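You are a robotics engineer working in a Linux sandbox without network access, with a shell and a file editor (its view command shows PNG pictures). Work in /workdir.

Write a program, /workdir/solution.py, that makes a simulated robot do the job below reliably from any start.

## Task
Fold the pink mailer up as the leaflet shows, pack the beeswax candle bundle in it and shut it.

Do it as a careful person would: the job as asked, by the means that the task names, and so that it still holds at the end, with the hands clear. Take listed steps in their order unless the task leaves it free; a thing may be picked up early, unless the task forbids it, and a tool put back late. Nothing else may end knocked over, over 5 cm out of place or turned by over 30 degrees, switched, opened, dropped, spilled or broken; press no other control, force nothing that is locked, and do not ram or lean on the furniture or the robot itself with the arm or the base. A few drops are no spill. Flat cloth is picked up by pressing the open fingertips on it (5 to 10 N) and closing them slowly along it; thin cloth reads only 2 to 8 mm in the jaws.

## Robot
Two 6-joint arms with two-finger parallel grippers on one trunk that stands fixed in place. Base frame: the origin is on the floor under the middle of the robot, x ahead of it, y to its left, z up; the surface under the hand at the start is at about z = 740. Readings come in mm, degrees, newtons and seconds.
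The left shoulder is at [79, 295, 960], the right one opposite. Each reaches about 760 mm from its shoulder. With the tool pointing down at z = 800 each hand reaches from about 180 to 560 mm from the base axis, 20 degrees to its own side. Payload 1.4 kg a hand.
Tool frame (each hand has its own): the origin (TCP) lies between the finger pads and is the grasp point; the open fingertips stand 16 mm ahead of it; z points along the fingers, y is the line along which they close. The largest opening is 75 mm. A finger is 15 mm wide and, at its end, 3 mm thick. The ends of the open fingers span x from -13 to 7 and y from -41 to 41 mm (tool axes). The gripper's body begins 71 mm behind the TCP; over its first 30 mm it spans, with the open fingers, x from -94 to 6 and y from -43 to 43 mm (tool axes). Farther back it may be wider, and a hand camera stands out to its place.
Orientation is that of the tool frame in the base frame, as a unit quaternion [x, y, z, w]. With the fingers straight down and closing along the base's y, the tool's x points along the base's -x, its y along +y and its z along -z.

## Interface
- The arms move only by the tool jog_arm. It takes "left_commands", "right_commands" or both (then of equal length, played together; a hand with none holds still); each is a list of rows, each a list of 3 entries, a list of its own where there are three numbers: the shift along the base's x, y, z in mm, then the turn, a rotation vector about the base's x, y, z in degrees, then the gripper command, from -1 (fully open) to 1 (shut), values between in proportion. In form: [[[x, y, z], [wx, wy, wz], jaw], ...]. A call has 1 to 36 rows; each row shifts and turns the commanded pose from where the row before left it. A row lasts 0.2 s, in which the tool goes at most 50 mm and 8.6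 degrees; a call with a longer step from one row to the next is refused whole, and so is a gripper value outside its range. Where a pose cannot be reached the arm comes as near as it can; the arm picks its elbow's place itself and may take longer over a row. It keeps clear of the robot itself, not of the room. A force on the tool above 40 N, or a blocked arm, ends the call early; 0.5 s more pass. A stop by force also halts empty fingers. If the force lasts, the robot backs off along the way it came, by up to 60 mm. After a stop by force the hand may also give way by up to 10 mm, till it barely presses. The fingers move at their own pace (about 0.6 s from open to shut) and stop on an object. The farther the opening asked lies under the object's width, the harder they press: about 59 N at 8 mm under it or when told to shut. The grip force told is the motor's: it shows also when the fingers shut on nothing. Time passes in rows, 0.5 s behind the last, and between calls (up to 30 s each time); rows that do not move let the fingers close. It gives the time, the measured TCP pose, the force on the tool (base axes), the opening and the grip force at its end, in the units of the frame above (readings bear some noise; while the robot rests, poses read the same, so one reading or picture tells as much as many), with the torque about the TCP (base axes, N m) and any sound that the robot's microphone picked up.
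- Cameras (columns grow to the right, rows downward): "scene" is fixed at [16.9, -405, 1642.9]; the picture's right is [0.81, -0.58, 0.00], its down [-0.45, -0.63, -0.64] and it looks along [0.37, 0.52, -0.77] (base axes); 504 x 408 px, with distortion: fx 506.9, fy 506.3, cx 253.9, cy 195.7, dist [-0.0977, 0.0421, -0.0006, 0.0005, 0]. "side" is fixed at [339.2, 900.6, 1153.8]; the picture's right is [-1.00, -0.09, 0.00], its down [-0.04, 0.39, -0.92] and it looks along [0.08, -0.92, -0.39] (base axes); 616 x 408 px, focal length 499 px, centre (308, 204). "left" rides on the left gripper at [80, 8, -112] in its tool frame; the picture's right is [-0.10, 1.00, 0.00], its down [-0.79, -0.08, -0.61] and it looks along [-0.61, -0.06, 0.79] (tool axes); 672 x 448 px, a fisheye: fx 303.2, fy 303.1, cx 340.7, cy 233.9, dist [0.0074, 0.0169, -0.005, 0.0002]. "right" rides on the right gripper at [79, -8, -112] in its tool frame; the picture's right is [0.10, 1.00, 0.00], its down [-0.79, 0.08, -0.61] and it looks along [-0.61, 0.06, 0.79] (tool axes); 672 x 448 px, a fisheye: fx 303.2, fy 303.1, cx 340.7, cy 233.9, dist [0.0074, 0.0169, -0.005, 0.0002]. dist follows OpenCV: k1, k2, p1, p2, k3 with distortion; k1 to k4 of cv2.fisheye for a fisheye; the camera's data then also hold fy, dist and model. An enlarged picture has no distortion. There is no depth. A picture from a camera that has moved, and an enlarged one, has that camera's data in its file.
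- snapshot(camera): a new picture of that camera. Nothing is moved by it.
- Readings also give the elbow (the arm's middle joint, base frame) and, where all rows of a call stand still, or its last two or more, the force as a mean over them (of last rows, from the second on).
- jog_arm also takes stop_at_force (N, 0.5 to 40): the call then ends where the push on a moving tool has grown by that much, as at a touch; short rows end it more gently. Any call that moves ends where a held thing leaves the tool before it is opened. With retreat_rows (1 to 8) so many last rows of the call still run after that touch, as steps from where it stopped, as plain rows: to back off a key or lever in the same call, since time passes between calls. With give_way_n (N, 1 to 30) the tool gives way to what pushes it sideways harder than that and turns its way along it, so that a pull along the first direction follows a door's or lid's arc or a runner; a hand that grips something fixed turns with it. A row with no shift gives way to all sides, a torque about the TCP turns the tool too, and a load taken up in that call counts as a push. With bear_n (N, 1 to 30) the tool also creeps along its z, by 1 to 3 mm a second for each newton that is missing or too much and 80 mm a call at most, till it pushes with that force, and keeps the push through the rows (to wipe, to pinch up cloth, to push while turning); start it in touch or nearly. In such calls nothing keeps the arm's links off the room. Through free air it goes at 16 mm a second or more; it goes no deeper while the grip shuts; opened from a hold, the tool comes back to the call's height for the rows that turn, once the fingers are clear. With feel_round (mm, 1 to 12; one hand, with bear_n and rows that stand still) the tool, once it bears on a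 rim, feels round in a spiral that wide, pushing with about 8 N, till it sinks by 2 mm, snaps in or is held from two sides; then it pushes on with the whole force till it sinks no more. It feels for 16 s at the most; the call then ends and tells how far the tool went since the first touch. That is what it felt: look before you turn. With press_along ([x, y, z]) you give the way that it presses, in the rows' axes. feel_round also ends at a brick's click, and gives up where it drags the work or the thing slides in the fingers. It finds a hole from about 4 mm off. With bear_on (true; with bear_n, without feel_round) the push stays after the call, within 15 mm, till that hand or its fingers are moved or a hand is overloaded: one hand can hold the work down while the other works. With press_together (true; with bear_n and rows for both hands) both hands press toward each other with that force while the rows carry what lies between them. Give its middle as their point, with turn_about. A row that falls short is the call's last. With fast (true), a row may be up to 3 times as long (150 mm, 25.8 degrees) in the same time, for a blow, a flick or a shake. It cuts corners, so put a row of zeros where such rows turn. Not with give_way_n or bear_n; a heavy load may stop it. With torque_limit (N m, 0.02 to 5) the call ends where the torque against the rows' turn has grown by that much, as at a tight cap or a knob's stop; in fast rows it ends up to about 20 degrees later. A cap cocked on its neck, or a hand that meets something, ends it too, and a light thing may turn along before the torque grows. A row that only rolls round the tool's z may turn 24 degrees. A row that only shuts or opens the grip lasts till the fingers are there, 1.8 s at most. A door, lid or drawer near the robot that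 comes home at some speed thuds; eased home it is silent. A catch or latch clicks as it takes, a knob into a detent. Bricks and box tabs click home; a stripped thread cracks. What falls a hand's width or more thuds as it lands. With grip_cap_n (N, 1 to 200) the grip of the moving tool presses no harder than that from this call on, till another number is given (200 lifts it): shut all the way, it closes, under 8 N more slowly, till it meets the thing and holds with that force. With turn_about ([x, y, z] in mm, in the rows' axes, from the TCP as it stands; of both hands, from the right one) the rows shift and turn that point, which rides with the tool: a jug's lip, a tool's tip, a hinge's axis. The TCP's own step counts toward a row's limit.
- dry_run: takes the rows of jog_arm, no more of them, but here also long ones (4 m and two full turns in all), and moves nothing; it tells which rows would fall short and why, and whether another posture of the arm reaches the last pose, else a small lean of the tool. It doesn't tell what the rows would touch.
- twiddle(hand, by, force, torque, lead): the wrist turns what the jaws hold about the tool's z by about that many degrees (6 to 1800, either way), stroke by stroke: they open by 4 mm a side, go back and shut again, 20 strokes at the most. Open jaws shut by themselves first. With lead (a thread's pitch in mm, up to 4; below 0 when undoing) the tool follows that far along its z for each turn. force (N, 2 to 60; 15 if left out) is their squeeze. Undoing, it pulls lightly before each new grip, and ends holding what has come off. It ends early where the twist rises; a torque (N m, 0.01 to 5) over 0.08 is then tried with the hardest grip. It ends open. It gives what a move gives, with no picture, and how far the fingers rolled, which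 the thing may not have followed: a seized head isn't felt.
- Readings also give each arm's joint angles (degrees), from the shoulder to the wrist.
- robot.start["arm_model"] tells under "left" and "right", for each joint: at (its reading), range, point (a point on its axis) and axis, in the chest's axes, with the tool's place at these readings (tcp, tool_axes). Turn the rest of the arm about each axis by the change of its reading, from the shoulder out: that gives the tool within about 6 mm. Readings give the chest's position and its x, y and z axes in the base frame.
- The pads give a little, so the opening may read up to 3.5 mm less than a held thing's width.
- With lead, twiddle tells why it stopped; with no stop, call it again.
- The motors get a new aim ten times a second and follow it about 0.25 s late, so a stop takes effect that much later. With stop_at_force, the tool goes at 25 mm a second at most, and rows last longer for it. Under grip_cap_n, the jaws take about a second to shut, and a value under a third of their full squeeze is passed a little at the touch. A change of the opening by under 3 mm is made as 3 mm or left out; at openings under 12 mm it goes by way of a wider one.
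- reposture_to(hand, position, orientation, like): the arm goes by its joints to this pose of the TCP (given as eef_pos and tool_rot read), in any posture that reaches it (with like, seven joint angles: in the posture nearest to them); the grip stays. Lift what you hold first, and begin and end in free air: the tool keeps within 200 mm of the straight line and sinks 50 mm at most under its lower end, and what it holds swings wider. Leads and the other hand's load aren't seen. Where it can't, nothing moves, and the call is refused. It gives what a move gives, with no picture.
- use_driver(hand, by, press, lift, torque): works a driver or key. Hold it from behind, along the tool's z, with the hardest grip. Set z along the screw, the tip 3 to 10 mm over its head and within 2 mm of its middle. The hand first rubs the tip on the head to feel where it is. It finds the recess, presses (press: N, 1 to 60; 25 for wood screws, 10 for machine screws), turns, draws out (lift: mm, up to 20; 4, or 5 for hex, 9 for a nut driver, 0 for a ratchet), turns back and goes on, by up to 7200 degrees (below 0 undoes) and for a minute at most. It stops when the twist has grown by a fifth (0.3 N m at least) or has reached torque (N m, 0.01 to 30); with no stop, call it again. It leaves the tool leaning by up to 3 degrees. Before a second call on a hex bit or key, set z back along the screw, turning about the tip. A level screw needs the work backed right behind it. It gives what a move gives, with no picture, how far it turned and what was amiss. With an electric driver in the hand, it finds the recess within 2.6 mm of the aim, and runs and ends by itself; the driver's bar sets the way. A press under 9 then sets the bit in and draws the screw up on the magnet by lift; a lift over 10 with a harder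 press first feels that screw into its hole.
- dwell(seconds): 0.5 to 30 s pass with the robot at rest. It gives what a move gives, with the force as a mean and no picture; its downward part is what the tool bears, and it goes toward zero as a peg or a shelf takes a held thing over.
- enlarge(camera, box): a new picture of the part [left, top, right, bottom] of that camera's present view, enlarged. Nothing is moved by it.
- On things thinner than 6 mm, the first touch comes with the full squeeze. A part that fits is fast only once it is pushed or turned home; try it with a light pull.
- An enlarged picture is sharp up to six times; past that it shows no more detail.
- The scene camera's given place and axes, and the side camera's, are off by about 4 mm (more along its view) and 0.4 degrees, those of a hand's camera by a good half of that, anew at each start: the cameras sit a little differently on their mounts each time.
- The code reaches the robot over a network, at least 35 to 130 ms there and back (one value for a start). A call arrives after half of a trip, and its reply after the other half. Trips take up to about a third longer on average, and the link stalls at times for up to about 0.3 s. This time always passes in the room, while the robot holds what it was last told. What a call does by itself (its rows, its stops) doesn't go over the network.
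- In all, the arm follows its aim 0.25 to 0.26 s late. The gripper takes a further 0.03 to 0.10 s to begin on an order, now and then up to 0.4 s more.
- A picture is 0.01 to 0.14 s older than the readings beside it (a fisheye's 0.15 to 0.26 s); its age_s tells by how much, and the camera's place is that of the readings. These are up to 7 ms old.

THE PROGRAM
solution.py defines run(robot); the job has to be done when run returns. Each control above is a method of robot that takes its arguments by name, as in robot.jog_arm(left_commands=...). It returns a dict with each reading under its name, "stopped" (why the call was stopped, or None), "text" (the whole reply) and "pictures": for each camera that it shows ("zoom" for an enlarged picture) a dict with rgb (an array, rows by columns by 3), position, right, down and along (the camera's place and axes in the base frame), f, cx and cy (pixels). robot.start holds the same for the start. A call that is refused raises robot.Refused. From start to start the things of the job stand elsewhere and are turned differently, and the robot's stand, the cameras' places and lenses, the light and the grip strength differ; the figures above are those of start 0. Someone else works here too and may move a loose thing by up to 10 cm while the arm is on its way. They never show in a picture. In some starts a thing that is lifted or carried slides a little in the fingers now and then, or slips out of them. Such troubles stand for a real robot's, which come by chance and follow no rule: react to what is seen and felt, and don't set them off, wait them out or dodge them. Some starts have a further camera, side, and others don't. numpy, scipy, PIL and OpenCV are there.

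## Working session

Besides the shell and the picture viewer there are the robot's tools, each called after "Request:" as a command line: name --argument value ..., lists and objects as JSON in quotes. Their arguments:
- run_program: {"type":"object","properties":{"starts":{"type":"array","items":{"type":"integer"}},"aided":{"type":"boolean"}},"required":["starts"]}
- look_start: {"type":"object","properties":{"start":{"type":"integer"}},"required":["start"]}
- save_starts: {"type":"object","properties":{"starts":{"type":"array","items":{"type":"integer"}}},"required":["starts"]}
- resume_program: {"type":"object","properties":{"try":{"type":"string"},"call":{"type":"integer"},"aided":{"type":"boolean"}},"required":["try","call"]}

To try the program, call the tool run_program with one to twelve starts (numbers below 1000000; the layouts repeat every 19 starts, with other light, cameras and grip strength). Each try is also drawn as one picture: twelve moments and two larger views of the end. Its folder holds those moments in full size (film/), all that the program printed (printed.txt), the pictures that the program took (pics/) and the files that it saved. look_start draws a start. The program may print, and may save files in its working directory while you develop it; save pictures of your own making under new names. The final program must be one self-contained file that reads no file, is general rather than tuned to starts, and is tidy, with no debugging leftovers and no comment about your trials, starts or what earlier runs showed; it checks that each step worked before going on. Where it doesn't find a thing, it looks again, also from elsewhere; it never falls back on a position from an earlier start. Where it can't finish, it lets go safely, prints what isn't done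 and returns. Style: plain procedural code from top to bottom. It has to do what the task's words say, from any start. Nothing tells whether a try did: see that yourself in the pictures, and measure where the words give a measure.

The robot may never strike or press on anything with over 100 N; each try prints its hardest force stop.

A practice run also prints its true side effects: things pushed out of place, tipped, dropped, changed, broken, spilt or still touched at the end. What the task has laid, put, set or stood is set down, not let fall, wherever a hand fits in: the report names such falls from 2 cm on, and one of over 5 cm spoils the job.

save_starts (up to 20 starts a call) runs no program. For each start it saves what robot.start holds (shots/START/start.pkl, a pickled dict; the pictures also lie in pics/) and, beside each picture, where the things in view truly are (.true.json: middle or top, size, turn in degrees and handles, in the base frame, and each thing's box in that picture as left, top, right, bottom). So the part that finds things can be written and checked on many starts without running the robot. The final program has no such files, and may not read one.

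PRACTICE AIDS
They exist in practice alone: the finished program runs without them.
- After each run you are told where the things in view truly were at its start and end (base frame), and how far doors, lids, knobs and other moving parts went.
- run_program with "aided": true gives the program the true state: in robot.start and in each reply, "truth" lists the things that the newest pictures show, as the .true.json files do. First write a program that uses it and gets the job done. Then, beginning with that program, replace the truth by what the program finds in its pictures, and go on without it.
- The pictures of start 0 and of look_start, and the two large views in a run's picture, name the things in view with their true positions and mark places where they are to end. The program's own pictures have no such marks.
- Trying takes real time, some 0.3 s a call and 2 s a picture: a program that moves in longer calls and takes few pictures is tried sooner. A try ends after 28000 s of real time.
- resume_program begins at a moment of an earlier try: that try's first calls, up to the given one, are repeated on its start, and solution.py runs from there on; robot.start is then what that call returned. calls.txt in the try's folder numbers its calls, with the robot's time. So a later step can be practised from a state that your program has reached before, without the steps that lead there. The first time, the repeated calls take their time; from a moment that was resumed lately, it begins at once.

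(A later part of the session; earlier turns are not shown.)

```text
truly, at the end (base frame, mm): pink mailer middle [304.0, 91.0, 742.0], turned 0.0 degrees; beeswax candle bundle middle [400.0, -342.0, 757.0], turned 0.0 degrees; pink mailer inside top [304.0, 95.0, 743.0], turned 0.0 degrees; pink mailer tuck flap middle [305.0, 319.0, 754.0], turned to 34.7 degrees (shut 90.0, open 0.0); pink mailer lid middle [304.0, 249.0, 742.0], turned to -0.0 degrees (shut 90.0, open 0.0); pink mailer left lid wing middle [201.0, 250.0, 742.0], turned to 0.8 degrees (shut 90.0, open 0.0); pink mailer right lid wing middle [407.0, 250.0, 742.0], turned to 0.7 degrees (shut 90.0, open 0.0); pink mailer back wall middle [304.0, 171.0, 742.0], turned to 0.0 degrees (shut 90.0, open 0.0); pink mailer left back ear middle [188.0, 170.0, 742.0], turned to 0.7 degrees (shut 90.0, open 0.0); pink mailer right back ear middle [419.0, 169.0, 747.0], turned to 14.6 degrees (shut 90.0, open 0.0); pink mailer left outer wall middle [183.0, 91.0, 742.0], turned to -0.0 degrees (shut 90.0, open 0.0); pink mailer right outer wall middle [426.0, 91.0, 742.0], turned to 0.6 degrees (shut 90.0, open 0.0); pink mailer front wall middle [304.0, 36.0, 767.0], turned to 87.6 degrees (shut 90.0, open 0.0); pink mailer left wall top middle [154.0, 92.0, 742.0], turned to -0.1 degrees (shut 90.0, open 0.0); pink mailer right wall top middle [454.0, 91.0, 742.0], turned to 0.2 degrees (shut 90.0, open 0.0); pink mailer left inner wall middle [125.0, 92.0, 741.0], turned to -0.1 degrees (shut 90.0, open 0.0)
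truly, parts that move: pink mailer front wall turns from 90 (shut) to 0 (open) degrees: 0 at the start, 0 to 147.7 on the way, 87.6 at the end; pink mailer left front ear turns from 90 (shut) to 0 (open) degrees: -0 at the start, -27.2 to 1.1 on the way, -12.3 at the end; pink mailer right lid wing turns from 90 (shut) to 0 (open) degrees: 0 at the start, 0 to 0.8 on the way, 0.7 at the end; pink mailer left outer wall turns from 90 (shut) to 0 (open) degrees: -0 at the start, -0.2 to 0.8 on the way, -0 at the end; pink mailer right back ear turns from 90 (shut) to 0 (open) degrees: 0 at the start, -0.1 to 88 on the way, 14.6 at the end; pink mailer left wall top turns from 90 (shut) to 0 (open) degrees: 0 at the start, -0.1 to 0.1 on the way, -0.1 at the end; pink mailer left inner wall turns from 90 (shut) to 0 (open) degrees: 0 at the start, -0.1 to 0 on the way, -0.1 at the end; pink mailer right inner wall turns from 90 (shut) to 0 (open) degrees: 0 at the start, -0.1 to 0.1 on the way, 0.1 at the end
raise_back TROUBLE folding the back did not work

start 11: the program ran to its end; ended at 2042 s after 983 calls; force stops 1, the hardest at 40 N; side effects: none; picture: runs/096_start11/film.png
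truly, at the start (base frame, mm): pink mailer middle [322.0, 77.0, 741.0], turned -67.0 degrees; beeswax candle bundle middle [290.0, -270.0, 757.0], turned -83.0 degrees; pink mailer inside top [325.0, 78.0, 743.0], turned -67.0 degrees; pink mailer left outer wall middle [275.0, 189.0, 741.0], turned to -0.0 degrees (shut 90.0, open 0.0); pink mailer back wall middle [395.0, 107.0, 741.0], turned to -0.0 degrees (shut 90.0, open 0.0); pink mailer front wall middle [249.0, 46.0, 741.0], turned to 0.0 degrees (shut 90.0, open 0.0); pink mailer left back ear middle [349.0, 214.0, 741.0], turned to 0.0 degrees (shut 90.0, open 0.0); pink mailer left wall top middle [264.0, 215.0, 741.0], turned to 0.0 degrees (shut 90.0, open 0.0); pink mailer left front ear middle [205.0, 153.0, 741.0], turned to -0.0 degrees (shut 90.0, open 0.0); pink mailer left inner wall middle [253.0, 241.0, 741.0], turned to 0.0 degrees (shut 90.0, open 0.0); pink mailer lid middle [467.0, 138.0, 741.0], turned to -0.0 degrees (shut 90.0, open 0.0); pink mailer right front ear middle [294.0, -60.0, 741.0], turned to -0.0 degrees (shut 90.0, open 0.0); pink mailer left lid wing middle [428.0, 233.0, 741.0], turned to 0.0 degrees (shut 90.0, open 0.0); pink mailer right outer wall middle [369.0, -35.0, 741.0], turned to -0.0 degrees (shut 90.0, open 0.0); pink mailer right inner wall middle [391.0, -88.0, 741.0], turned to 0.0 degrees (shut 90.0, open 0.0); pink mailer right back ear middle [439.0, 0.0, 741.0], turned to 0.0 degrees (shut 90.0, open 0.0)
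truly, at the end (base frame, mm): pink mailer middle [457.0, 35.0, 741.0], turned -63.0 degrees; beeswax candle bundle middle [458.0, 38.0, 760.0], turned 114.0 degrees; pink mailer inside top [461.0, 37.0, 743.0], turned -63.0 degrees; pink mailer left wall top middle [416.0, 118.0, 793.0], turned to 85.3 degrees (shut 90.0, open 0.0); pink mailer left outer wall middle [414.0, 121.0, 767.0], turned to 89.5 degrees (shut 90.0, open 0.0); pink mailer left back ear middle [442.0, 131.0, 765.0], turned to 89.5 degrees (shut 90.0, open 0.0); pink mailer left inner wall middle [417.0, 114.0, 768.0], turned to 93.8 degrees (shut 90.0, open 0.0); pink mailer left front ear middle [388.0, 104.0, 766.0], turned to 89.5 degrees (shut 90.0, open 0.0); pink mailer left lid wing middle [419.0, 111.0, 772.0], turned to 88.8 degrees (shut 90.0, open 0.0); pink mailer right front ear middle [471.0, -62.0, 766.0], turned to 89.5 degrees (shut 90.0, open 0.0); pink mailer right wall top middle [499.0, -48.0, 793.0], turned to 84.7 degrees (shut 90.0, open 0.0); pink mailer right outer wall middle [500.0, -51.0, 767.0], turned to 89.5 degrees (shut 90.0, open 0.0); pink mailer right inner wall middle [497.0, -45.0, 768.0], turned to 94.5 degrees (shut 90.0, open 0.0); pink mailer right lid wing middle [495.0, -41.0, 772.0], turned to 88.8 degrees (shut 90.0, open 0.0); pink mailer front wall middle [409.0, 10.0, 767.0], turned to 89.3 degrees (shut 90.0, open 0.0); pink mailer tuck flap middle [411.0, 11.0, 766.0], turned to 88.1 degrees (shut 90.0, open 0.0)
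truly, parts that move: pink mailer left outer wall turns from 90 (shut) to 0 (open) degrees: -0 at the start, -0 to 90.5 on the way, 89.5 at the end; pink mailer back wall turns from 90 (shut) to 0 (open) degrees: -0 at the start, -0 to 144.1 on the way, 91.2 at the end; pink mailer front wall turns from 90 (shut) to 0 (open) degrees: 0 at the start, 0 to 147.4 on the way, 89.3 at the end; pink mailer left back ear turns from 90 (shut) to 0 (open) degrees: 0 at the start, -17.6 to 143.4 on the way, 89.5 at the end; pink mailer left wall top turns from 90 (shut) to 0 (open) degrees: 0 at the start, -0.1 to 104.3 on the way, 85.3 at the end; pink mailer left front ear turns from 90 (shut) to 0 (open) degrees: -0 at the start, -26.4 to 151 on the way, 89.5 at the end; pink mailer left inner wall turns from 90 (shut) to 0 (open) degrees: 0 at the start, -1.6 to 111 on the way, 93.8 at the end; pink mailer lid turns from 90 (shut) to 0 (open) degrees: -0 at the start, -39.8 to 91.5 on the way, 91.4 at the end
close_mailer TROUBLE shutting the lid did not work

start 12: the program ran to its end; ended at 1612 s after 921 calls; force stops 1, the hardest at 40 N; side effects: none; picture: runs/096_start12/film.png
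truly, at the start (base frame, mm): pink mailer middle [264.0, 147.0, 741.0], turned -96.0 degrees; beeswax candle bundle middle [280.0, -188.0, 757.0], turned 24.0 degrees; pink mailer inside top [268.0, 147.0, 743.0], turned -96.0 degrees; pink mailer right inner wall middle [246.0, -31.0, 741.0], turned to 0.0 degrees (shut 90.0, open 0.0); pink mailer right wall top middle [249.0, -3.0, 741.0], turned to 0.0 degrees (shut 90.0, open 0.0); pink mailer left back ear middle [353.0, 255.0, 741.0], turned to 0.0 degrees (shut 90.0, open 0.0); pink mailer right outer wall middle [252.0, 26.0, 741.0], turned to -0.0 degrees (shut 90.0, open 0.0); pink mailer left outer wall middle [276.0, 268.0, 741.0], turned to -0.0 degrees (shut 90.0, open 0.0); pink mailer right back ear middle [330.0, 24.0, 741.0], turned to 0.0 degrees (shut 90.0, open 0.0); pink mailer left wall top middle [278.0, 297.0, 741.0], turned to 0.0 degrees (shut 90.0, open 0.0); pink mailer back wall middle [343.0, 139.0, 741.0], turned to -0.0 degrees (shut 90.0, open 0.0); pink mailer left inner wall middle [281.0, 325.0, 741.0], turned to 0.0 degrees (shut 90.0, open 0.0); pink mailer left lid wing middle [432.0, 234.0, 741.0], turned to 0.0 degrees (shut 90.0, open 0.0); pink mailer right front ear middle [174.0, 39.0, 741.0], turned to -0.0 degrees (shut 90.0, open 0.0); pink mailer left front ear middle [197.0, 270.0, 741.0], turned to -0.0 degrees (shut 90.0, open 0.0); pink mailer lid middle [420.0, 131.0, 741.0], turned to -0.0 degrees (shut 90.0, open 0.0)
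truly, at the end (base frame, mm): pink mailer middle [404.0, 1.0, 741.0], turned -88.0 degrees; beeswax candle bundle middle [413.0, -2.0, 760.0], turned 89.0 degrees; pink mailer inside top [408.0, 1.0, 743.0], turned -88.0 degrees; pink mailer right wall top middle [407.0, -91.0, 793.0], turned to 82.8 degrees (shut 90.0, open 0.0); pink mailer right front ear middle [376.0, -92.0, 766.0], turned to 89.5 degrees (shut 90.0, open 0.0); pink mailer right outer wall middle [407.0, -95.0, 767.0], turned to 89.5 degrees (shut 90.0, open 0.0); pink mailer right inner wall middle [407.0, -88.0, 768.0], turned to 96.4 degrees (shut 90.0, open 0.0); pink mailer right lid wing middle [407.0, -83.0, 772.0], turned to 90.6 degrees (shut 90.0, open 0.0); pink mailer right back ear middle [437.0, -90.0, 765.0], turned to 89.5 degrees (shut 90.0, open 0.0); pink mailer left wall top middle [401.0, 94.0, 793.0], turned to 84.8 degrees (shut 90.0, open 0.0); pink mailer left front ear middle [371.0, 93.0, 766.0], turned to 89.5 degrees (shut 90.0, open 0.0); pink mailer left outer wall middle [401.0, 97.0, 767.0], turned to 89.5 degrees (shut 90.0, open 0.0); pink mailer left inner wall middle [402.0, 90.0, 768.0], turned to 94.4 degrees (shut 90.0, open 0.0); pink mailer left lid wing middle [402.0, 86.0, 772.0], turned to 89.6 degrees (shut 90.0, open 0.0); pink mailer left back ear middle [432.0, 95.0, 765.0], turned to 89.5 degrees (shut 90.0, open 0.0); pink mailer front wall middle [350.0, 0.0, 767.0], turned to 89.4 degrees (shut 90.0, open 0.0)
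truly, parts that move: pink mailer right inner wall turns from 90 (shut) to 0 (open) degrees: 0 at the start, -0.1 to 111.7 on the way, 96.4 at the end; pink mailer right wall top turns from 90 (shut) to 0 (open) degrees: 0 at the start, -0.1 to 94.4 on the way, 82.8 at the end; pink mailer left back ear turns from 90 (shut) to 0 (open) degrees: 0 at the start, -7.1 to 145.4 on the way, 89.5 at the end; pink mailer right outer wall turns from 90 (shut) to 0 (open) degrees: -0 at the start, -0.1 to 90.5 on the way, 89.5 at the end; pink mailer left outer wall turns from 90 (shut) to 0 (open) degrees: -0 at the start, -0.1 to 90.5 on the way, 89.5 at the end; pink mailer right back ear turns from 90 (shut) to 0 (open) degrees: 0 at the start, -7.1 to 144.3 on the way, 89.5 at the end; pink mailer left wall top turns from 90 (shut) to 0 (open) degrees: 0 at the start, -0.1 to 106.7 on the way, 84.8 at the end; pink mailer back wall turns from 90 (shut) to 0 (open) degrees: -0 at the start, -0.2 to 139.5 on the way, 91.1 at the end

start 16: the program ran to its end; ended at 1448 s after 1077 calls; force stops 0; side effects: mailer front is still touched; picture: runs/096_start16/film.png
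truly, at the start (base frame, mm): pink mailer middle [386.0, 48.0, 741.0], turned -59.0 degrees; beeswax candle bundle middle [379.0, -207.0, 757.0], turned 94.0 degrees; pink mailer inside top [390.0, 50.0, 743.0], turned -59.0 degrees; pink mailer left outer wall middle [323.0, 152.0, 741.0], turned to -0.0 degrees (shut 90.0, open 0.0); pink mailer left wall top middle [308.0, 176.0, 741.0], turned to 0.0 degrees (shut 90.0, open 0.0); pink mailer left front ear middle [259.0, 106.0, 741.0], turned to -0.0 degrees (shut 90.0, open 0.0); pink mailer left inner wall middle [294.0, 201.0, 741.0], turned to 0.0 degrees (shut 90.0, open 0.0); pink mailer left back ear middle [393.0, 187.0, 741.0], turned to 0.0 degrees (shut 90.0, open 0.0); pink mailer front wall middle [318.0, 7.0, 741.0], turned to 0.0 degrees (shut 90.0, open 0.0); pink mailer back wall middle [454.0, 89.0, 741.0], turned to -0.0 degrees (shut 90.0, open 0.0); pink mailer left lid wing middle [469.0, 218.0, 741.0], turned to 0.0 degrees (shut 90.0, open 0.0); pink mailer right front ear middle [379.0, -92.0, 741.0], turned to -0.0 degrees (shut 90.0, open 0.0); pink mailer lid middle [521.0, 129.0, 741.0], turned to -0.0 degrees (shut 90.0, open 0.0); pink mailer right outer wall middle [449.0, -56.0, 741.0], turned to -0.0 degrees (shut 90.0, open 0.0); pink mailer right back ear middle [513.0, -11.0, 741.0], turned to 0.0 degrees (shut 90.0, open 0.0); pink mailer right wall top middle [464.0, -81.0, 741.0], turned to 0.0 degrees (shut 90.0, open 0.0)
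truly, at the end (base frame, mm): pink mailer middle [338.0, 85.0, 742.0], turned -3.0 degrees; beeswax candle bundle middle [408.0, -350.0, 757.0], turned -1.0 degrees; pink mailer inside top [338.0, 89.0, 743.0], turned -3.0 degrees; pink mailer front wall middle [335.0, 29.0, 767.0], turned to 86.1 degrees (shut 90.0, open 0.0); pink mailer right front ear middle [450.0, 21.0, 765.0], turned to -9.1 degrees (shut 90.0, open 0.0); pink mailer tuck flap middle [342.0, 176.0, 915.0], turned to -1.7 degrees (shut 90.0, open 0.0); pink mailer left front ear middle [220.0, 30.0, 765.0], turned to -11.7 degrees (shut 90.0, open 0.0); pink mailer right outer wall middle [459.0, 80.0, 742.0], turned to -0.0 degrees (shut 90.0, open 0.0); pink mailer back wall middle [340.0, 145.0, 766.0], turned to 75.9 degrees (shut 90.0, open 0.0); pink mailer left outer wall middle [216.0, 91.0, 741.0], turned to -1.6 degrees (shut 90.0, open 0.0); pink mailer right wall top middle [488.0, 78.0, 741.0], turned to 0.0 degrees (shut 90.0, open 0.0); pink mailer lid middle [341.0, 161.0, 842.0], turned to 3.1 degrees (shut 90.0, open 0.0); pink mailer right back ear middle [456.0, 140.0, 765.0], turned to -0.4 degrees (shut 90.0, open 0.0); pink mailer left wall top middle [187.0, 92.0, 740.0], turned to -0.1 degrees (shut 90.0, open 0.0); pink mailer right inner wall middle [516.0, 77.0, 742.0], turned to 0.0 degrees (shut 90.0, open 0.0); pink mailer right lid wing middle [444.0, 157.0, 844.0], turned to 0.2 degrees (shut 90.0, open 0.0)
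truly, parts that move: pink mailer left outer wall turns from 90 (shut) to 0 (open) degrees: -0 at the start, -3 to 0.7 on the way, -1.6 at the end; pink mailer left wall top turns from 90 (shut) to 0 (open) degrees: 0 at the start, -0.1 to 0 on the way, -0.1 at the end; pink mailer left front ear turns from 90 (shut) to 0 (open) degrees: -0 at the start, -27.4 to -0 on the way, -11.7 at the end; pink mailer left inner wall turns from 90 (shut) to 0 (open) degrees: 0 at the start, -0.1 to 0 on the way, -0.1 at the end; pink mailer left back ear turns from 90 (shut) to 0 (open) degrees: 0 at the start, -7.6 to 0.6 on the way, -0.4 at the end; pink mailer front wall turns from 90 (shut) to 0 (open) degrees: 0 at the start, 0 to 147.8 on the way, 86.1 at the end; pink mailer back wall turns from 90 (shut) to 0 (open) degrees: -0 at the start, -0.1 to 139.8 on the way, 75.9 at the end; pink mailer left lid wing turns from 90 (shut) to 0 (open) degrees: 0 at the start, 0 to 0.2 on the way, 0.1 at the end
raise_back2 TROUBLE folding the back did not work

start 18: the program ran to its end; ended at 2815 s after 1410 calls; force stops 3, the hardest at 44 N; side effects: none; picture: runs/096_start18/film.png
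truly, at the start (base frame, mm): pink mailer middle [388.0, 251.0, 741.0], turned -62.0 degrees; beeswax candle bundle middle [467.0, -132.0, 757.0], turned -50.0 degrees; pink mailer inside top [391.0, 253.0, 743.0], turned -62.0 degrees; pink mailer left outer wall middle [331.0, 359.0, 741.0], turned to -0.0 degrees (shut 90.0, open 0.0); pink mailer front wall middle [317.0, 214.0, 741.0], turned to 0.0 degrees (shut 90.0, open 0.0); pink mailer back wall middle [458.0, 288.0, 741.0], turned to -0.0 degrees (shut 90.0, open 0.0); pink mailer left wall top middle [317.0, 384.0, 741.0], turned to 0.0 degrees (shut 90.0, open 0.0); pink mailer left front ear middle [264.0, 317.0, 741.0], turned to -0.0 degrees (shut 90.0, open 0.0); pink mailer left back ear middle [403.0, 390.0, 741.0], turned to 0.0 degrees (shut 90.0, open 0.0); pink mailer left inner wall middle [304.0, 409.0, 741.0], turned to 0.0 degrees (shut 90.0, open 0.0); pink mailer lid middle [527.0, 325.0, 741.0], turned to -0.0 degrees (shut 90.0, open 0.0); pink mailer left lid wing middle [480.0, 416.0, 741.0], turned to 0.0 degrees (shut 90.0, open 0.0); pink mailer right outer wall middle [444.0, 144.0, 741.0], turned to -0.0 degrees (shut 90.0, open 0.0); pink mailer right front ear middle [372.0, 112.0, 741.0], turned to -0.0 degrees (shut 90.0, open 0.0); pink mailer right back ear middle [511.0, 185.0, 741.0], turned to 0.0 degrees (shut 90.0, open 0.0); pink mailer right wall top middle [458.0, 118.0, 741.0], turned to 0.0 degrees (shut 90.0, open 0.0)
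truly, at the end (base frame, mm): pink mailer middle [454.0, 26.0, 741.0], turned -62.0 degrees; beeswax candle bundle middle [441.0, 24.0, 760.0], turned 115.0 degrees; pink mailer inside top [457.0, 28.0, 743.0], turned -62.0 degrees; pink mailer left wall top middle [411.0, 109.0, 793.0], turned to 87.6 degrees (shut 90.0, open 0.0); pink mailer left outer wall middle [409.0, 111.0, 767.0], turned to 89.4 degrees (shut 90.0, open 0.0); pink mailer left back ear middle [437.0, 122.0, 765.0], turned to 89.5 degrees (shut 90.0, open 0.0); pink mailer left inner wall middle [412.0, 105.0, 768.0], turned to 91.6 degrees (shut 90.0, open 0.0); pink mailer left lid wing middle [414.0, 102.0, 772.0], turned to 88.9 degrees (shut 90.0, open 0.0); pink mailer left front ear middle [383.0, 94.0, 766.0], turned to 89.5 degrees (shut 90.0, open 0.0); pink mailer right front ear middle [469.0, -70.0, 766.0], turned to 89.5 degrees (shut 90.0, open 0.0); pink mailer right wall top middle [497.0, -56.0, 793.0], turned to 84.0 degrees (shut 90.0, open 0.0); pink mailer right outer wall middle [498.0, -59.0, 767.0], turned to 89.5 degrees (shut 90.0, open 0.0); pink mailer right inner wall middle [495.0, -52.0, 768.0], turned to 95.2 degrees (shut 90.0, open 0.0); pink mailer right lid wing middle [493.0, -49.0, 772.0], turned to 88.8 degrees (shut 90.0, open 0.0); pink mailer front wall middle [406.0, 1.0, 767.0], turned to 89.4 degrees (shut 90.0, open 0.0); pink mailer tuck flap middle [408.0, 2.0, 766.0], turned to 88.0 degrees (shut 90.0, open 0.0)
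truly, parts that move: pink mailer left outer wall turns from 90 (shut) to 0 (open) degrees: -0 at the start, -4.5 to 90.5 on the way, 89.4 at the end; pink mailer front wall turns from 90 (shut) to 0 (open) degrees: 0 at the start, 0 to 148 on the way, 89.4 at the end; pink mailer back wall turns from 90 (shut) to 0 (open) degrees: -0 at the start, -0.1 to 139.8 on the way, 91.1 at the end; pink mailer left wall top turns from 90 (shut) to 0 (open) degrees: 0 at the start, -0.2 to 109.2 on the way, 87.6 at the end; pink mailer left front ear turns from 90 (shut) to 0 (open) degrees: -0 at the start, -27.8 to 154.5 on the way, 89.5 at the end; pink mailer left back ear turns from 90 (shut) to 0 (open) degrees: 0 at the start, -7.7 to 145.4 on the way, 89.5 at the end; pink mailer left inner wall turns from 90 (shut) to 0 (open) degrees: 0 at the start, -0.2 to 107.6 on the way, 91.6 at the end; pink mailer lid turns from 90 (shut) to 0 (open) degrees: -0 at the start, -38.2 to 91.5 on the way, 91.5 at the end
close_mailer TROUBLE shutting the lid did not work

start 1: the program ran to its end; ended at 1715 s after 916 calls; force stops 0; side effects: none; picture: runs/096_start1/film.png
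truly, at the start (base frame, mm): pink mailer middle [233.0, 217.0, 741.0], turned -117.0 degrees; beeswax candle bundle middle [247.0, -105.0, 757.0], turned -52.0 degrees; pink mailer inside top [236.0, 215.0, 743.0], turned -117.0 degrees; pink mailer left wall top middle [302.0, 351.0, 741.0], turned to 0.0 degrees (shut 90.0, open 0.0); pink mailer right back ear middle [249.0, 78.0, 741.0], turned to 0.0 degrees (shut 90.0, open 0.0); pink mailer left outer wall middle [288.0, 325.0, 741.0], turned to -0.0 degrees (shut 90.0, open 0.0); pink mailer left inner wall middle [315.0, 376.0, 741.0], turned to 0.0 degrees (shut 90.0, open 0.0); pink mailer left front ear middle [216.0, 356.0, 741.0], turned to -0.0 degrees (shut 90.0, open 0.0); pink mailer right lid wing middle [327.0, 53.0, 741.0], turned to 0.0 degrees (shut 90.0, open 0.0); pink mailer right outer wall middle [177.0, 109.0, 741.0], turned to -0.0 degrees (shut 90.0, open 0.0); pink mailer right wall top middle [164.0, 83.0, 741.0], turned to 0.0 degrees (shut 90.0, open 0.0); pink mailer left back ear middle [355.0, 284.0, 741.0], turned to 0.0 degrees (shut 90.0, open 0.0); pink mailer right inner wall middle [151.0, 58.0, 741.0], turned to 0.0 degrees (shut 90.0, open 0.0); pink mailer back wall middle [304.0, 181.0, 741.0], turned to -0.0 degrees (shut 90.0, open 0.0); pink mailer lid middle [373.0, 145.0, 741.0], turned to -0.0 degrees (shut 90.0, open 0.0); pink mailer front wall middle [162.0, 253.0, 741.0], turned to 0.0 degrees (shut 90.0, open 0.0)
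truly, at the end (base frame, mm): pink mailer middle [389.0, -2.0, 741.0], turned -80.0 degrees; beeswax candle bundle middle [381.0, 5.0, 760.0], turned 88.0 degrees; pink mailer right wall top middle [404.0, -93.0, 793.0], turned to 85.0 degrees (shut 90.0, open 0.0); pink mailer right outer wall middle [405.0, -96.0, 767.0], turned to 89.5 degrees (shut 90.0, open 0.0); pink mailer right inner wall middle [403.0, -89.0, 768.0], turned to 94.2 degrees (shut 90.0, open 0.0); pink mailer right lid wing middle [403.0, -85.0, 772.0], turned to 89.9 degrees (shut 90.0, open 0.0); pink mailer right back ear middle [434.0, -88.0, 765.0], turned to 89.5 degrees (shut 90.0, open 0.0); pink mailer left wall top middle [373.0, 90.0, 793.0], turned to 85.3 degrees (shut 90.0, open 0.0); pink mailer left outer wall middle [372.0, 93.0, 767.0], turned to 89.5 degrees (shut 90.0, open 0.0); pink mailer left front ear middle [343.0, 84.0, 766.0], turned to 89.5 degrees (shut 90.0, open 0.0); pink mailer left inner wall middle [374.0, 86.0, 768.0], turned to 93.9 degrees (shut 90.0, open 0.0); pink mailer left back ear middle [403.0, 95.0, 765.0], turned to 89.5 degrees (shut 90.0, open 0.0); pink mailer left lid wing middle [375.0, 82.0, 772.0], turned to 88.8 degrees (shut 90.0, open 0.0); pink mailer front wall middle [335.0, -11.0, 767.0], turned to 89.5 degrees (shut 90.0, open 0.0); pink mailer tuck flap middle [338.0, -11.0, 766.0], turned to 88.0 degrees (shut 90.0, open 0.0); pink mailer lid middle [389.0, -2.0, 790.0], turned to 91.5 degrees (shut 90.0, open 0.0)
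truly, parts that move: pink mailer left wall top turns from 90 (shut) to 0 (open) degrees: 0 at the start, -0.1 to 104.6 on the way, 85.3 at the end; pink mailer right back ear turns from 90 (shut) to 0 (open) degrees: 0 at the start, -16.5 to 144.6 on the way, 89.5 at the end; pink mailer left outer wall turns from 90 (shut) to 0 (open) degrees: -0 at the start, -0 to 90.5 on the way, 89.5 at the end; pink mailer left inner wall turns from 90 (shut) to 0 (open) degrees: 0 at the start, 0 to 112.5 on the way, 93.9 at the end; pink mailer left front ear turns from 90 (shut) to 0 (open) degrees: -0 at the start, -25.1 to 152.2 on the way, 89.5 at the end; pink mailer right lid wing turns from 90 (shut) to 0 (open) degrees: 0 at the start, -0.1 to 153.2 on the way, 89.9 at the end; pink mailer right outer wall turns from 90 (shut) to 0 (open) degrees: -0 at the start, -0 to 90.5 on the way, 89.5 at the end; pink mailer right wall top turns from 90 (shut) to 0 (open) degrees: 0 at the start, -0.1 to 98.9 on the way, 85 at the end

start 2: the program ran to its end; ended at 1257 s after 735 calls; force stops 1, the hardest at 40 N; side effects: none; picture: runs/096_start2/film.png
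truly, at the start (base frame, mm): pink mailer middle [309.0, 56.0, 741.0], turned -139.0 degrees; beeswax candle bundle middle [300.0, -224.0, 757.0], turned 7.0 degrees; pink mailer inside top [311.0, 53.0, 743.0], turned -139.0 degrees; pink mailer right lid wing middle [335.0, -131.0, 741.0], turned to 0.0 degrees (shut 90.0, open 0.0); pink mailer front wall middle [257.0, 116.0, 741.0], turned to 0.0 degrees (shut 90.0, open 0.0); pink mailer left outer wall middle [400.0, 136.0, 741.0], turned to -0.0 degrees (shut 90.0, open 0.0); pink mailer back wall middle [361.0, -4.0, 741.0], turned to -0.0 degrees (shut 90.0, open 0.0); pink mailer left front ear middle [345.0, 191.0, 741.0], turned to -0.0 degrees (shut 90.0, open 0.0); pink mailer left wall top middle [422.0, 155.0, 741.0], turned to 0.0 degrees (shut 90.0, open 0.0); pink mailer tuck flap middle [460.0, -119.0, 741.0], turned to -0.0 degrees (shut 90.0, open 0.0); pink mailer left back ear middle [447.0, 73.0, 741.0], turned to 0.0 degrees (shut 90.0, open 0.0); pink mailer right back ear middle [272.0, -79.0, 741.0], turned to 0.0 degrees (shut 90.0, open 0.0); pink mailer lid middle [412.0, -63.0, 741.0], turned to -0.0 degrees (shut 90.0, open 0.0); pink mailer right outer wall middle [217.0, -24.0, 741.0], turned to -0.0 degrees (shut 90.0, open 0.0); pink mailer left inner wall middle [444.0, 173.0, 741.0], turned to 0.0 degrees (shut 90.0, open 0.0); pink mailer right front ear middle [170.0, 39.0, 741.0], turned to -0.0 degrees (shut 90.0, open 0.0)
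truly, at the end (base frame, mm): pink mailer middle [395.0, 5.0, 741.0], turned -87.0 degrees; beeswax candle bundle middle [406.0, 11.0, 760.0], turned 90.0 degrees; pink mailer inside top [399.0, 5.0, 743.0], turned -87.0 degrees; pink mailer right wall top middle [400.0, -88.0, 793.0], turned to 84.5 degrees (shut 90.0, open 0.0); pink mailer right front ear middle [370.0, -89.0, 766.0], turned to 89.5 degrees (shut 90.0, open 0.0); pink mailer right outer wall middle [401.0, -91.0, 767.0], turned to 89.5 degrees (shut 90.0, open 0.0); pink mailer right inner wall middle [400.0, -84.0, 768.0], turned to 94.6 degrees (shut 90.0, open 0.0); pink mailer right lid wing middle [400.0, -80.0, 772.0], turned to 88.8 degrees (shut 90.0, open 0.0); pink mailer right back ear middle [430.0, -86.0, 765.0], turned to 89.5 degrees (shut 90.0, open 0.0); pink mailer left wall top middle [390.0, 98.0, 793.0], turned to 86.0 degrees (shut 90.0, open 0.0); pink mailer left front ear middle [359.0, 96.0, 766.0], turned to 89.5 degrees (shut 90.0, open 0.0); pink mailer left outer wall middle [389.0, 101.0, 767.0], turned to 89.5 degrees (shut 90.0, open 0.0); pink mailer left inner wall middle [390.0, 94.0, 768.0], turned to 93.1 degrees (shut 90.0, open 0.0); pink mailer left lid wing middle [390.0, 90.0, 772.0], turned to 88.8 degrees (shut 90.0, open 0.0); pink mailer left back ear middle [420.0, 99.0, 765.0], turned to 89.5 degrees (shut 90.0, open 0.0); pink mailer front wall middle [341.0, 2.0, 767.0], turned to 89.4 degrees (shut 90.0, open 0.0)
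truly, parts that move: pink mailer right lid wing turns from 90 (shut) to 0 (open) degrees: 0 at the start, -2.1 to 148.7 on the way, 88.8 at the end; pink mailer front wall turns from 90 (shut) to 0 (open) degrees: 0 at the start, 0 to 147.3 on the way, 89.4 at the end; pink mailer left outer wall turns from 90 (shut) to 0 (open) degrees: -0 at the start, -0 to 90.5 on the way, 89.5 at the end; pink mailer back wall turns from 90 (shut) to 0 (open) degrees: -0 at the start, -0.1 to 145.3 on the way, 91.1 at the end; pink mailer left front ear turns from 90 (shut) to 0 (open) degrees: -0 at the start, -26 to 150 on the way, 89.5 at the end; pink mailer left wall top turns from 90 (shut) to 0 (open) degrees: 0 at the start, 0 to 109 on the way, 86 at the end; pink mailer tuck flap turns from 90 (shut) to 0 (open) degrees: -0 at the start, -48.3 to 111.8 on the way, 88 at the end; pink mailer left back ear turns from 90 (shut) to 0 (open) degrees: 0 at the start, -20.5 to 144.1 on the way, 89.5 at the end

start 3: the program ran to its end; ended at 1393 s after 800 calls; force stops 2, the hardest at 40 N; side effects: none; picture: runs/096_start3/film.png
truly, at the start (base frame, mm): pink mailer middle [312.0, 102.0, 741.0], turned -91.0 degrees; beeswax candle bundle middle [433.0, -139.0, 757.0], turned 147.0 degrees; pink mailer inside top [316.0, 102.0, 743.0], turned -91.0 degrees; pink mailer left outer wall middle [313.0, 224.0, 741.0], turned to -0.0 degrees (shut 90.0, open 0.0); pink mailer left front ear middle [235.0, 219.0, 741.0], turned to -0.0 degrees (shut 90.0, open 0.0); pink mailer left wall top middle [313.0, 253.0, 741.0], turned to 0.0 degrees (shut 90.0, open 0.0); pink mailer front wall middle [232.0, 103.0, 741.0], turned to 0.0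 degrees (shut 90.0, open 0.0); pink mailer left inner wall middle [314.0, 281.0, 741.0], turned to 0.0 degrees (shut 90.0, open 0.0); pink mailer left back ear middle [391.0, 217.0, 741.0], turned to 0.0 degrees (shut 90.0, open 0.0); pink mailer back wall middle [391.0, 101.0, 741.0], turned to -0.0 degrees (shut 90.0, open 0.0); pink mailer left lid wing middle [471.0, 203.0, 741.0], turned to 0.0 degrees (shut 90.0, open 0.0); pink mailer right front ear middle [232.0, -13.0, 741.0], turned to -0.0 degrees (shut 90.0, open 0.0); pink mailer right outer wall middle [310.0, -19.0, 741.0], turned to -0.0 degrees (shut 90.0, open 0.0); pink mailer lid middle [469.0, 100.0, 741.0], turned to -0.0 degrees (shut 90.0, open 0.0); pink mailer right back ear middle [388.0, -15.0, 741.0], turned to 0.0 degrees (shut 90.0, open 0.0); pink mailer right wall top middle [310.0, -48.0, 741.0], turned to 0.0 degrees (shut 90.0, open 0.0)
truly, at the end (base frame, mm): pink mailer middle [431.0, 26.0, 741.0], turned -75.0 degrees; beeswax candle bundle middle [443.0, 23.0, 760.0], turned -78.0 degrees; pink mailer inside top [435.0, 27.0, 743.0], turned -75.0 degrees; pink mailer left wall top middle [408.0, 115.0, 793.0], turned to 85.0 degrees (shut 90.0, open 0.0); pink mailer right front ear middle [425.0, -72.0, 766.0], turned to 89.5 degrees (shut 90.0, open 0.0); pink mailer left outer wall middle [407.0, 119.0, 767.0], turned to 89.5 degrees (shut 90.0, open 0.0); pink mailer left front ear middle [378.0, 107.0, 766.0], turned to 89.5 degrees (shut 90.0, open 0.0); pink mailer right wall top middle [455.0, -64.0, 793.0], turned to 84.9 degrees (shut 90.0, open 0.0); pink mailer left inner wall middle [409.0, 112.0, 768.0], turned to 94.2 degrees (shut 90.0, open 0.0); pink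 mailer left lid wing middle [410.0, 108.0, 772.0], turned to 88.8 degrees (shut 90.0, open 0.0); pink mailer left back ear middle [437.0, 123.0, 765.0], turned to 89.5 degrees (shut 90.0, open 0.0); pink mailer right outer wall middle [456.0, -67.0, 767.0], turned to 89.5 degrees (shut 90.0, open 0.0); pink mailer right inner wall middle [454.0, -60.0, 768.0], turned to 94.3 degrees (shut 90.0, open 0.0); pink mailer right lid wing middle [453.0, -56.0, 772.0], turned to 88.8 degrees (shut 90.0, open 0.0); pink mailer right back ear middle [484.0, -56.0, 765.0], turned to 89.5 degrees (shut 90.0, open 0.0); pink mailer front wall middle [379.0, 12.0, 767.0], turned to 89.5 degrees (shut 90.0, open 0.0)
truly, parts that move: pink mailer left outer wall turns from 90 (shut) to 0 (open) degrees: -0 at the start, -1.1 to 90.5 on the way, 89.5 at the end; pink mailer left front ear turns from 90 (shut) to 0 (open) degrees: -0 at the start, -25.2 to 143.8 on the way, 89.5 at the end; pink mailer left wall top turns from 90 (shut) to 0 (open) degrees: 0 at the start, -0.2 to 110.6 on the way, 85 at the end; pink mailer front wall turns from 90 (shut) to 0 (open) degrees: 0 at the start, 0 to 147.1 on the way, 89.5 at the end; pink mailer left inner wall turns from 90 (shut) to 0 (open) degrees: 0 at the start, -1.6 to 108.8 on the way, 94.2 at the end; pink mailer left back ear turns from 90 (shut) to 0 (open) degrees: 0 at the start, -16.7 to 143.7 on the way, 89.5 at the end; pink mailer back wall turns from 90 (shut) to 0 (open) degrees: -0 at the start, -0.2 to 143.7 on the way, 91 at the end; pink mailer left lid wing turns from 90 (shut) to 0 (open) degrees: 0 at the start, 0 to 148.7 on the way, 88.8 at the end

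start 6: the program ran to its end; ended at 1618 s after 960 calls; force stops 2, the hardest at 40 N; side effects: none; picture: runs/096_start6/film.png
truly, at the start (base frame, mm): pink mailer middle [323.0, 268.0, 741.0], turned -90.0 degrees; beeswax candle bundle middle [485.0, -208.0, 757.0], turned -54.0 degrees; pink mailer inside top [327.0, 268.0, 743.0], turned -90.0 degrees; pink mailer front wall middle [244.0, 267.0, 741.0], turned to 0.0 degrees (shut 90.0, open 0.0); pink mailer left front ear middle [244.0, 383.0, 741.0], turned to -0.0 degrees (shut 90.0, open 0.0); pink mailer left outer wall middle [322.0, 389.0, 741.0], turned to -0.0 degrees (shut 90.0, open 0.0); pink mailer back wall middle [403.0, 268.0, 741.0], turned to -0.0 degrees (shut 90.0, open 0.0); pink mailer right front ear middle [246.0, 151.0, 741.0], turned to -0.0 degrees (shut 90.0, open 0.0); pink mailer left wall top middle [322.0, 418.0, 741.0], turned to 0.0 degrees (shut 90.0, open 0.0); pink mailer right outer wall middle [324.0, 146.0, 741.0], turned to -0.0 degrees (shut 90.0, open 0.0); pink mailer left back ear middle [400.0, 384.0, 741.0], turned to 0.0 degrees (shut 90.0, open 0.0); pink mailer left inner wall middle [322.0, 446.0, 741.0], turned to 0.0 degrees (shut 90.0, open 0.0); pink mailer right wall top middle [324.0, 117.0, 741.0], turned to 0.0 degrees (shut 90.0, open 0.0); pink mailer right back ear middle [402.0, 152.0, 741.0], turned to 0.0 degrees (shut 90.0, open 0.0); pink mailer right inner wall middle [324.0, 89.0, 741.0], turned to 0.0 degrees (shut 90.0, open 0.0); pink mailer lid middle [481.0, 269.0, 741.0], turned to -0.0 degrees (shut 90.0, open 0.0)
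truly, at the end (base frame, mm): pink mailer middle [396.0, -3.0, 741.0], turned -86.0 degrees; beeswax candle bundle middle [408.0, 1.0, 760.0], turned 92.0 degrees; pink mailer inside top [400.0, -3.0, 743.0], turned -86.0 degrees; pink mailer right wall top middle [403.0, -95.0, 793.0], turned to 84.3 degrees (shut 90.0, open 0.0); pink mailer right front ear middle [372.0, -98.0, 766.0], turned to 89.5 degrees (shut 90.0, open 0.0); pink mailer right outer wall middle [403.0, -99.0, 767.0], turned to 89.5 degrees (shut 90.0, open 0.0); pink mailer right inner wall middle [403.0, -92.0, 768.0], turned to 94.9 degrees (shut 90.0, open 0.0); pink mailer right lid wing middle [402.0, -87.0, 772.0], turned to 90.1 degrees (shut 90.0, open 0.0); pink mailer right back ear middle [433.0, -93.0, 765.0], turned to 89.5 degrees (shut 90.0, open 0.0); pink mailer left wall top middle [390.0, 90.0, 793.0], turned to 87.0 degrees (shut 90.0, open 0.0); pink mailer left front ear middle [359.0, 87.0, 766.0], turned to 89.5 degrees (shut 90.0, open 0.0); pink mailer left outer wall middle [389.0, 93.0, 767.0], turned to 89.4 degrees (shut 90.0, open 0.0); pink mailer left inner wall middle [390.0, 86.0, 768.0], turned to 92.2 degrees (shut 90.0, open 0.0); pink mailer left lid wing middle [390.0, 80.0, 772.0], turned to 93.0 degrees (shut 90.0, open 0.0); pink mailer left back ear middle [420.0, 92.0, 765.0], turned to 89.5 degrees (shut 90.0, open 0.0); pink mailer front wall middle [342.0, -7.0, 767.0], turned to 89.1 degrees (shut 90.0, open 0.0)
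truly, parts that move: pink mailer front wall turns from 90 (shut) to 0 (open) degrees: 0 at the start, 0 to 147.9 on the way, 89.1 at the end; pink mailer left front ear turns from 90 (shut) to 0 (open) degrees: -0 at the start, -27.8 to 150.5 on the way, 89.5 at the end; pink mailer left outer wall turns from 90 (shut) to 0 (open) degrees: -0 at the start, -5.1 to 90.5 on the way, 89.4 at the end; pink mailer back wall turns from 90 (shut) to 0 (open) degrees: -0 at the start, -0.1 to 139.8 on the way, 91.4 at the end; pink mailer right front ear turns from 90 (shut) to 0 (open) degrees: -0 at the start, -27.8 to 151 on the way, 89.5 at the end; pink mailer left wall top turns from 90 (shut) to 0 (open) degrees: 0 at the start, -0.1 to 104.1 on the way, 87 at the end; pink mailer right outer wall turns from 90 (shut) to 0 (open) degrees: -0 at the start, -0 to 90.5 on the way, 89.5 at the end; pink mailer left back ear turns from 90 (shut) to 0 (open) degrees: 0 at the start, -7.8 to 145.2 on the way, 89.5 at the end

start 7: the program ran to its end; ended at 1573 s after 874 calls; force stops 0; side effects: none; picture: runs/096_start7/film.png
truly, at the start (base frame, mm): pink mailer middle [303.0, -69.0, 741.0], turned -13.0 degrees; beeswax candle bundle middle [368.0, -263.0, 757.0], turned -169.0 degrees; pink mailer inside top [304.0, -65.0, 743.0], turned -13.0 degrees; pink mailer back wall middle [321.0, 8.0, 741.0], turned to -0.0 degrees (shut 90.0, open 0.0); pink mailer left back ear middle [208.0, 33.0, 741.0], turned to 0.0 degrees (shut 90.0, open 0.0); pink mailer lid middle [338.0, 84.0, 741.0], turned to -0.0 degrees (shut 90.0, open 0.0); pink mailer left outer wall middle [184.0, -42.0, 741.0], turned to -0.0 degrees (shut 90.0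, open 0.0); pink mailer left lid wing middle [238.0, 109.0, 741.0], turned to 0.0 degrees (shut 90.0, open 0.0); pink mailer left wall top middle [156.0, -35.0, 741.0], turned to -0.0 degrees (shut 90.0, open 0.0); pink mailer left inner wall middle [129.0, -29.0, 741.0], turned to -0.0 degrees (shut 90.0, open 0.0); pink mailer front wall middle [285.0, -146.0, 741.0], turned to 0.0 degrees (shut 90.0, open 0.0); pink mailer right back ear middle [433.0, -19.0, 741.0], turned to 0.0 degrees (shut 90.0, open 0.0); pink mailer left front ear middle [172.0, -119.0, 741.0], turned to -0.0 degrees (shut 90.0, open 0.0); pink mailer tuck flap middle [355.0, 157.0, 741.0], turned to -0.0 degrees (shut 90.0, open 0.0); pink mailer right lid wing middle [439.0, 62.0, 741.0], turned to 0.0 degrees (shut 90.0, open 0.0); pink mailer right outer wall middle [421.0, -97.0, 741.0], turned to -0.0 degrees (shut 90.0, open 0.0)
truly, at the end (base frame, mm): pink mailer middle [398.0, 1.0, 741.0], turned -82.0 degrees; beeswax candle bundle middle [399.0, -7.0, 760.0], turned -86.0 degrees; pink mailer inside top [402.0, 1.0, 743.0], turned -82.0 degrees; pink mailer right wall top middle [411.0, -91.0, 793.0], turned to 84.4 degrees (shut 90.0, open 0.0); pink mailer right front ear middle [380.0, -95.0, 766.0], turned to 89.5 degrees (shut 90.0, open 0.0); pink mailer right outer wall middle [411.0, -94.0, 767.0], turned to 89.5 degrees (shut 90.0, open 0.0); pink mailer right inner wall middle [410.0, -87.0, 768.0], turned to 94.8 degrees (shut 90.0, open 0.0); pink mailer right lid wing middle [410.0, -83.0, 772.0], turned to 88.8 degrees (shut 90.0, open 0.0); pink mailer right back ear middle [440.0, -87.0, 765.0], turned to 89.5 degrees (shut 90.0, open 0.0); pink mailer left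 wall top middle [385.0, 93.0, 793.0], turned to 85.4 degrees (shut 90.0, open 0.0); pink mailer left outer wall middle [385.0, 96.0, 767.0], turned to 89.5 degrees (shut 90.0, open 0.0); pink mailer left front ear middle [355.0, 88.0, 766.0], turned to 89.5 degrees (shut 90.0, open 0.0); pink mailer left inner wall middle [386.0, 89.0, 768.0], turned to 93.8 degrees (shut 90.0, open 0.0); pink mailer left lid wing middle [387.0, 85.0, 772.0], turned to 88.8 degrees (shut 90.0, open 0.0); pink mailer left back ear middle [415.0, 97.0, 765.0], turned to 89.5 degrees (shut 90.0, open 0.0); pink mailer front wall middle [344.0, -7.0, 767.0], turned to 89.4 degrees (shut 90.0, open 0.0)
truly, parts that move: pink mailer back wall turns from 90 (shut) to 0 (open) degrees: -0 at the start, -0.1 to 144.6 on the way, 91 at the end; pink mailer left back ear turns from 90 (shut) to 0 (open) degrees: 0 at the start, -18.6 to 142 on the way, 89.5 at the end; pink mailer lid turns from 90 (shut) to 0 (open) degrees: -0 at the start, -40 to 91.5 on the way, 91.5 at the end; pink mailer left outer wall turns from 90 (shut) to 0 (open) degrees: -0 at the start, -0.2 to 90.5 on the way, 89.5 at the end; pink mailer left lid wing turns from 90 (shut) to 0 (open) degrees: 0 at the start, 0 to 148.8 on the way, 88.8 at the end; pink mailer left wall top turns from 90 (shut) to 0 (open) degrees: -0 at the start, -0.1 to 111.2 on the way, 85.4 at the end; pink mailer left inner wall turns from 90 (shut) to 0 (open) degrees: -0 at the start, -0.1 to 111.9 on the way, 93.8 at the end; pink mailer front wall turns from 90 (shut) to 0 (open) degrees: 0 at the start, 0 to 147.7 on the way, 89.4 at the end
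```

```bash
cd /workdir; python3 dev/sumlog.py 'runs/096_*' | cut -c1-260 | head -90
```

```text
start1 |f@4 |c@41 |cb@65 P6 P60 |bring_blank@165 |cal2@199 P5 P9 P51 |raise_front@317 P11 P56 |raise_back@458 |raise_back2@504 |turn_mailer@524 |ears1@582 |fold_ears@648 <click,click> |side1@886 <click,click> |side2@996 |fold_lid_flaps@1151 |pack_bundle@1195 {
start2 |f@3 |c@40 |cb@62 P52 P69 STOPL133 |bring_blank@193 |cal2@227 P1 P8 P48 P62 |raise_front@374 P14 P60 |raise_back@508 |raise_back2@586 |turn_mailer@604 |ears1@662 |fold_ears@752 <click,click> |side1@861 <click,click> |side2@986 |fold_lid_flaps@1135 |pack
start3 |f@3 |c@38 |cb@61 P4 P57 STOPL123 |bring_blank@183 |cal2@216 P0x2 P1 P5 P9 P51 |raise_front@408 P12 P57 |raise_back@542 |raise_back2@617 |turn_mailer@636 |ears1@696 |fold_ears@787 <click,click> |side1@917 <click,click> |side2@1061 |fold_lid_flaps@1210 |
start5 |f@3 |c@38 |cb@60 P10 P54 |bring_blank@160 |cal2@194 P11 P51 P66 |raise_front@322 P51 |raise_back@429 |raise_back2@680 |turn_mailer@700 |ears1@771 |fold_ears@839 <click,click> |side1@965 <click,click> |side2@1200 |fold_lid_flaps@1350 |pack_bundle@1425 S
start6 |f@2 |c@38 |cb@60 P8 P60 STOPL127 STOPL135 |bring_blank@211 |cal2@245 P10 P54 |raise_front@335 P14 P38 P62 |raise_back@502 |raise_back2@818 |turn_mailer@839 |ears1@927 |fold_ears@1008 <click,click> |side1@1136 <click,click> |side2@1268 |fold_lid_flaps@1
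start7 |f@4 |c@43 |cb@64 P12 P47x3 |bring_blank@234 |cal2@267 |raise_front@298 P13 P58 |raise_back@433 |raise_back2@637 |turn_mailer@656 |ears1@717 |fold_ears@788 <click,click> |side1@973 <click,click> |side2@1085 |fold_lid_flaps@1239 |pack_bundle@1283 {shutti
start8 |f@3 |c@39 |cb@61 P14 STOPL94 P49 P53 |bring_blank@368 |cal2@421 |raise_front@452 P17 P61 |raise_back@583 |raise_back2@659 |turn_mailer@678 SF63l SF64s {folding the left back ear: the mailer is not seen where it should be} |ears1@823 |fold_ears@892 <cli
start10 |f@3 |c@40 |cb@63 P54 |bring_blank@142 |cal2@177 P11 P56 |raise_front@278 P53 !!'right hand out of reach, approached as far as t {folding the back: a move ended early: out of reach} !!'right hand out of reach, approached as far as t {folding the back: 
start11 |f@3 |c@41 |cb@65 P11 P57 |bring_blank@245 |cal2@278 |raise_front@309 P12 P58 |raise_back@451 |raise_back2@499 |turn_mailer@519 |ears1@579 |fold_ears@656 STOPL738 <click,click> |side1@790 <click,click> |side2@929 |fold_lid_flaps@1088 |pack_bundle@1172 
start12 |f@3 |c@40 |cb@63 P11 P61 |bring_blank@167 |cal2@201 Px P10 P53 |raise_front@341 P18 P61 |raise_back@487 |raise_back2@802 |turn_mailer@822 |ears1@896 |fold_ears@977 <click,click> |side1@1106 <click,click> |side2@1288 |fold_lid_flaps@1446 |pack_bundle@1
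start16 SF1s |f@3 |c@54 |cb@79 P13 P52 P76 |bring_blank@209 |cal2@242 |raise_front@272 P13 P58 |raise_back@406 TROUBLE folding the back did not work
start18 |f@2 |c@42 |cb@65 P14 P48 P56 |bring_blank@228 |cal2@261 |raise_front@292 P16 P59 |raise_back@430 |raise_back2@730 |turn_mailer@750 |ears1@840 |fold_ears@920 <click,click> |side1@1153 <click,click> |side2@1265 |fold_lid_flaps@1421 {packing the bundle: 
```

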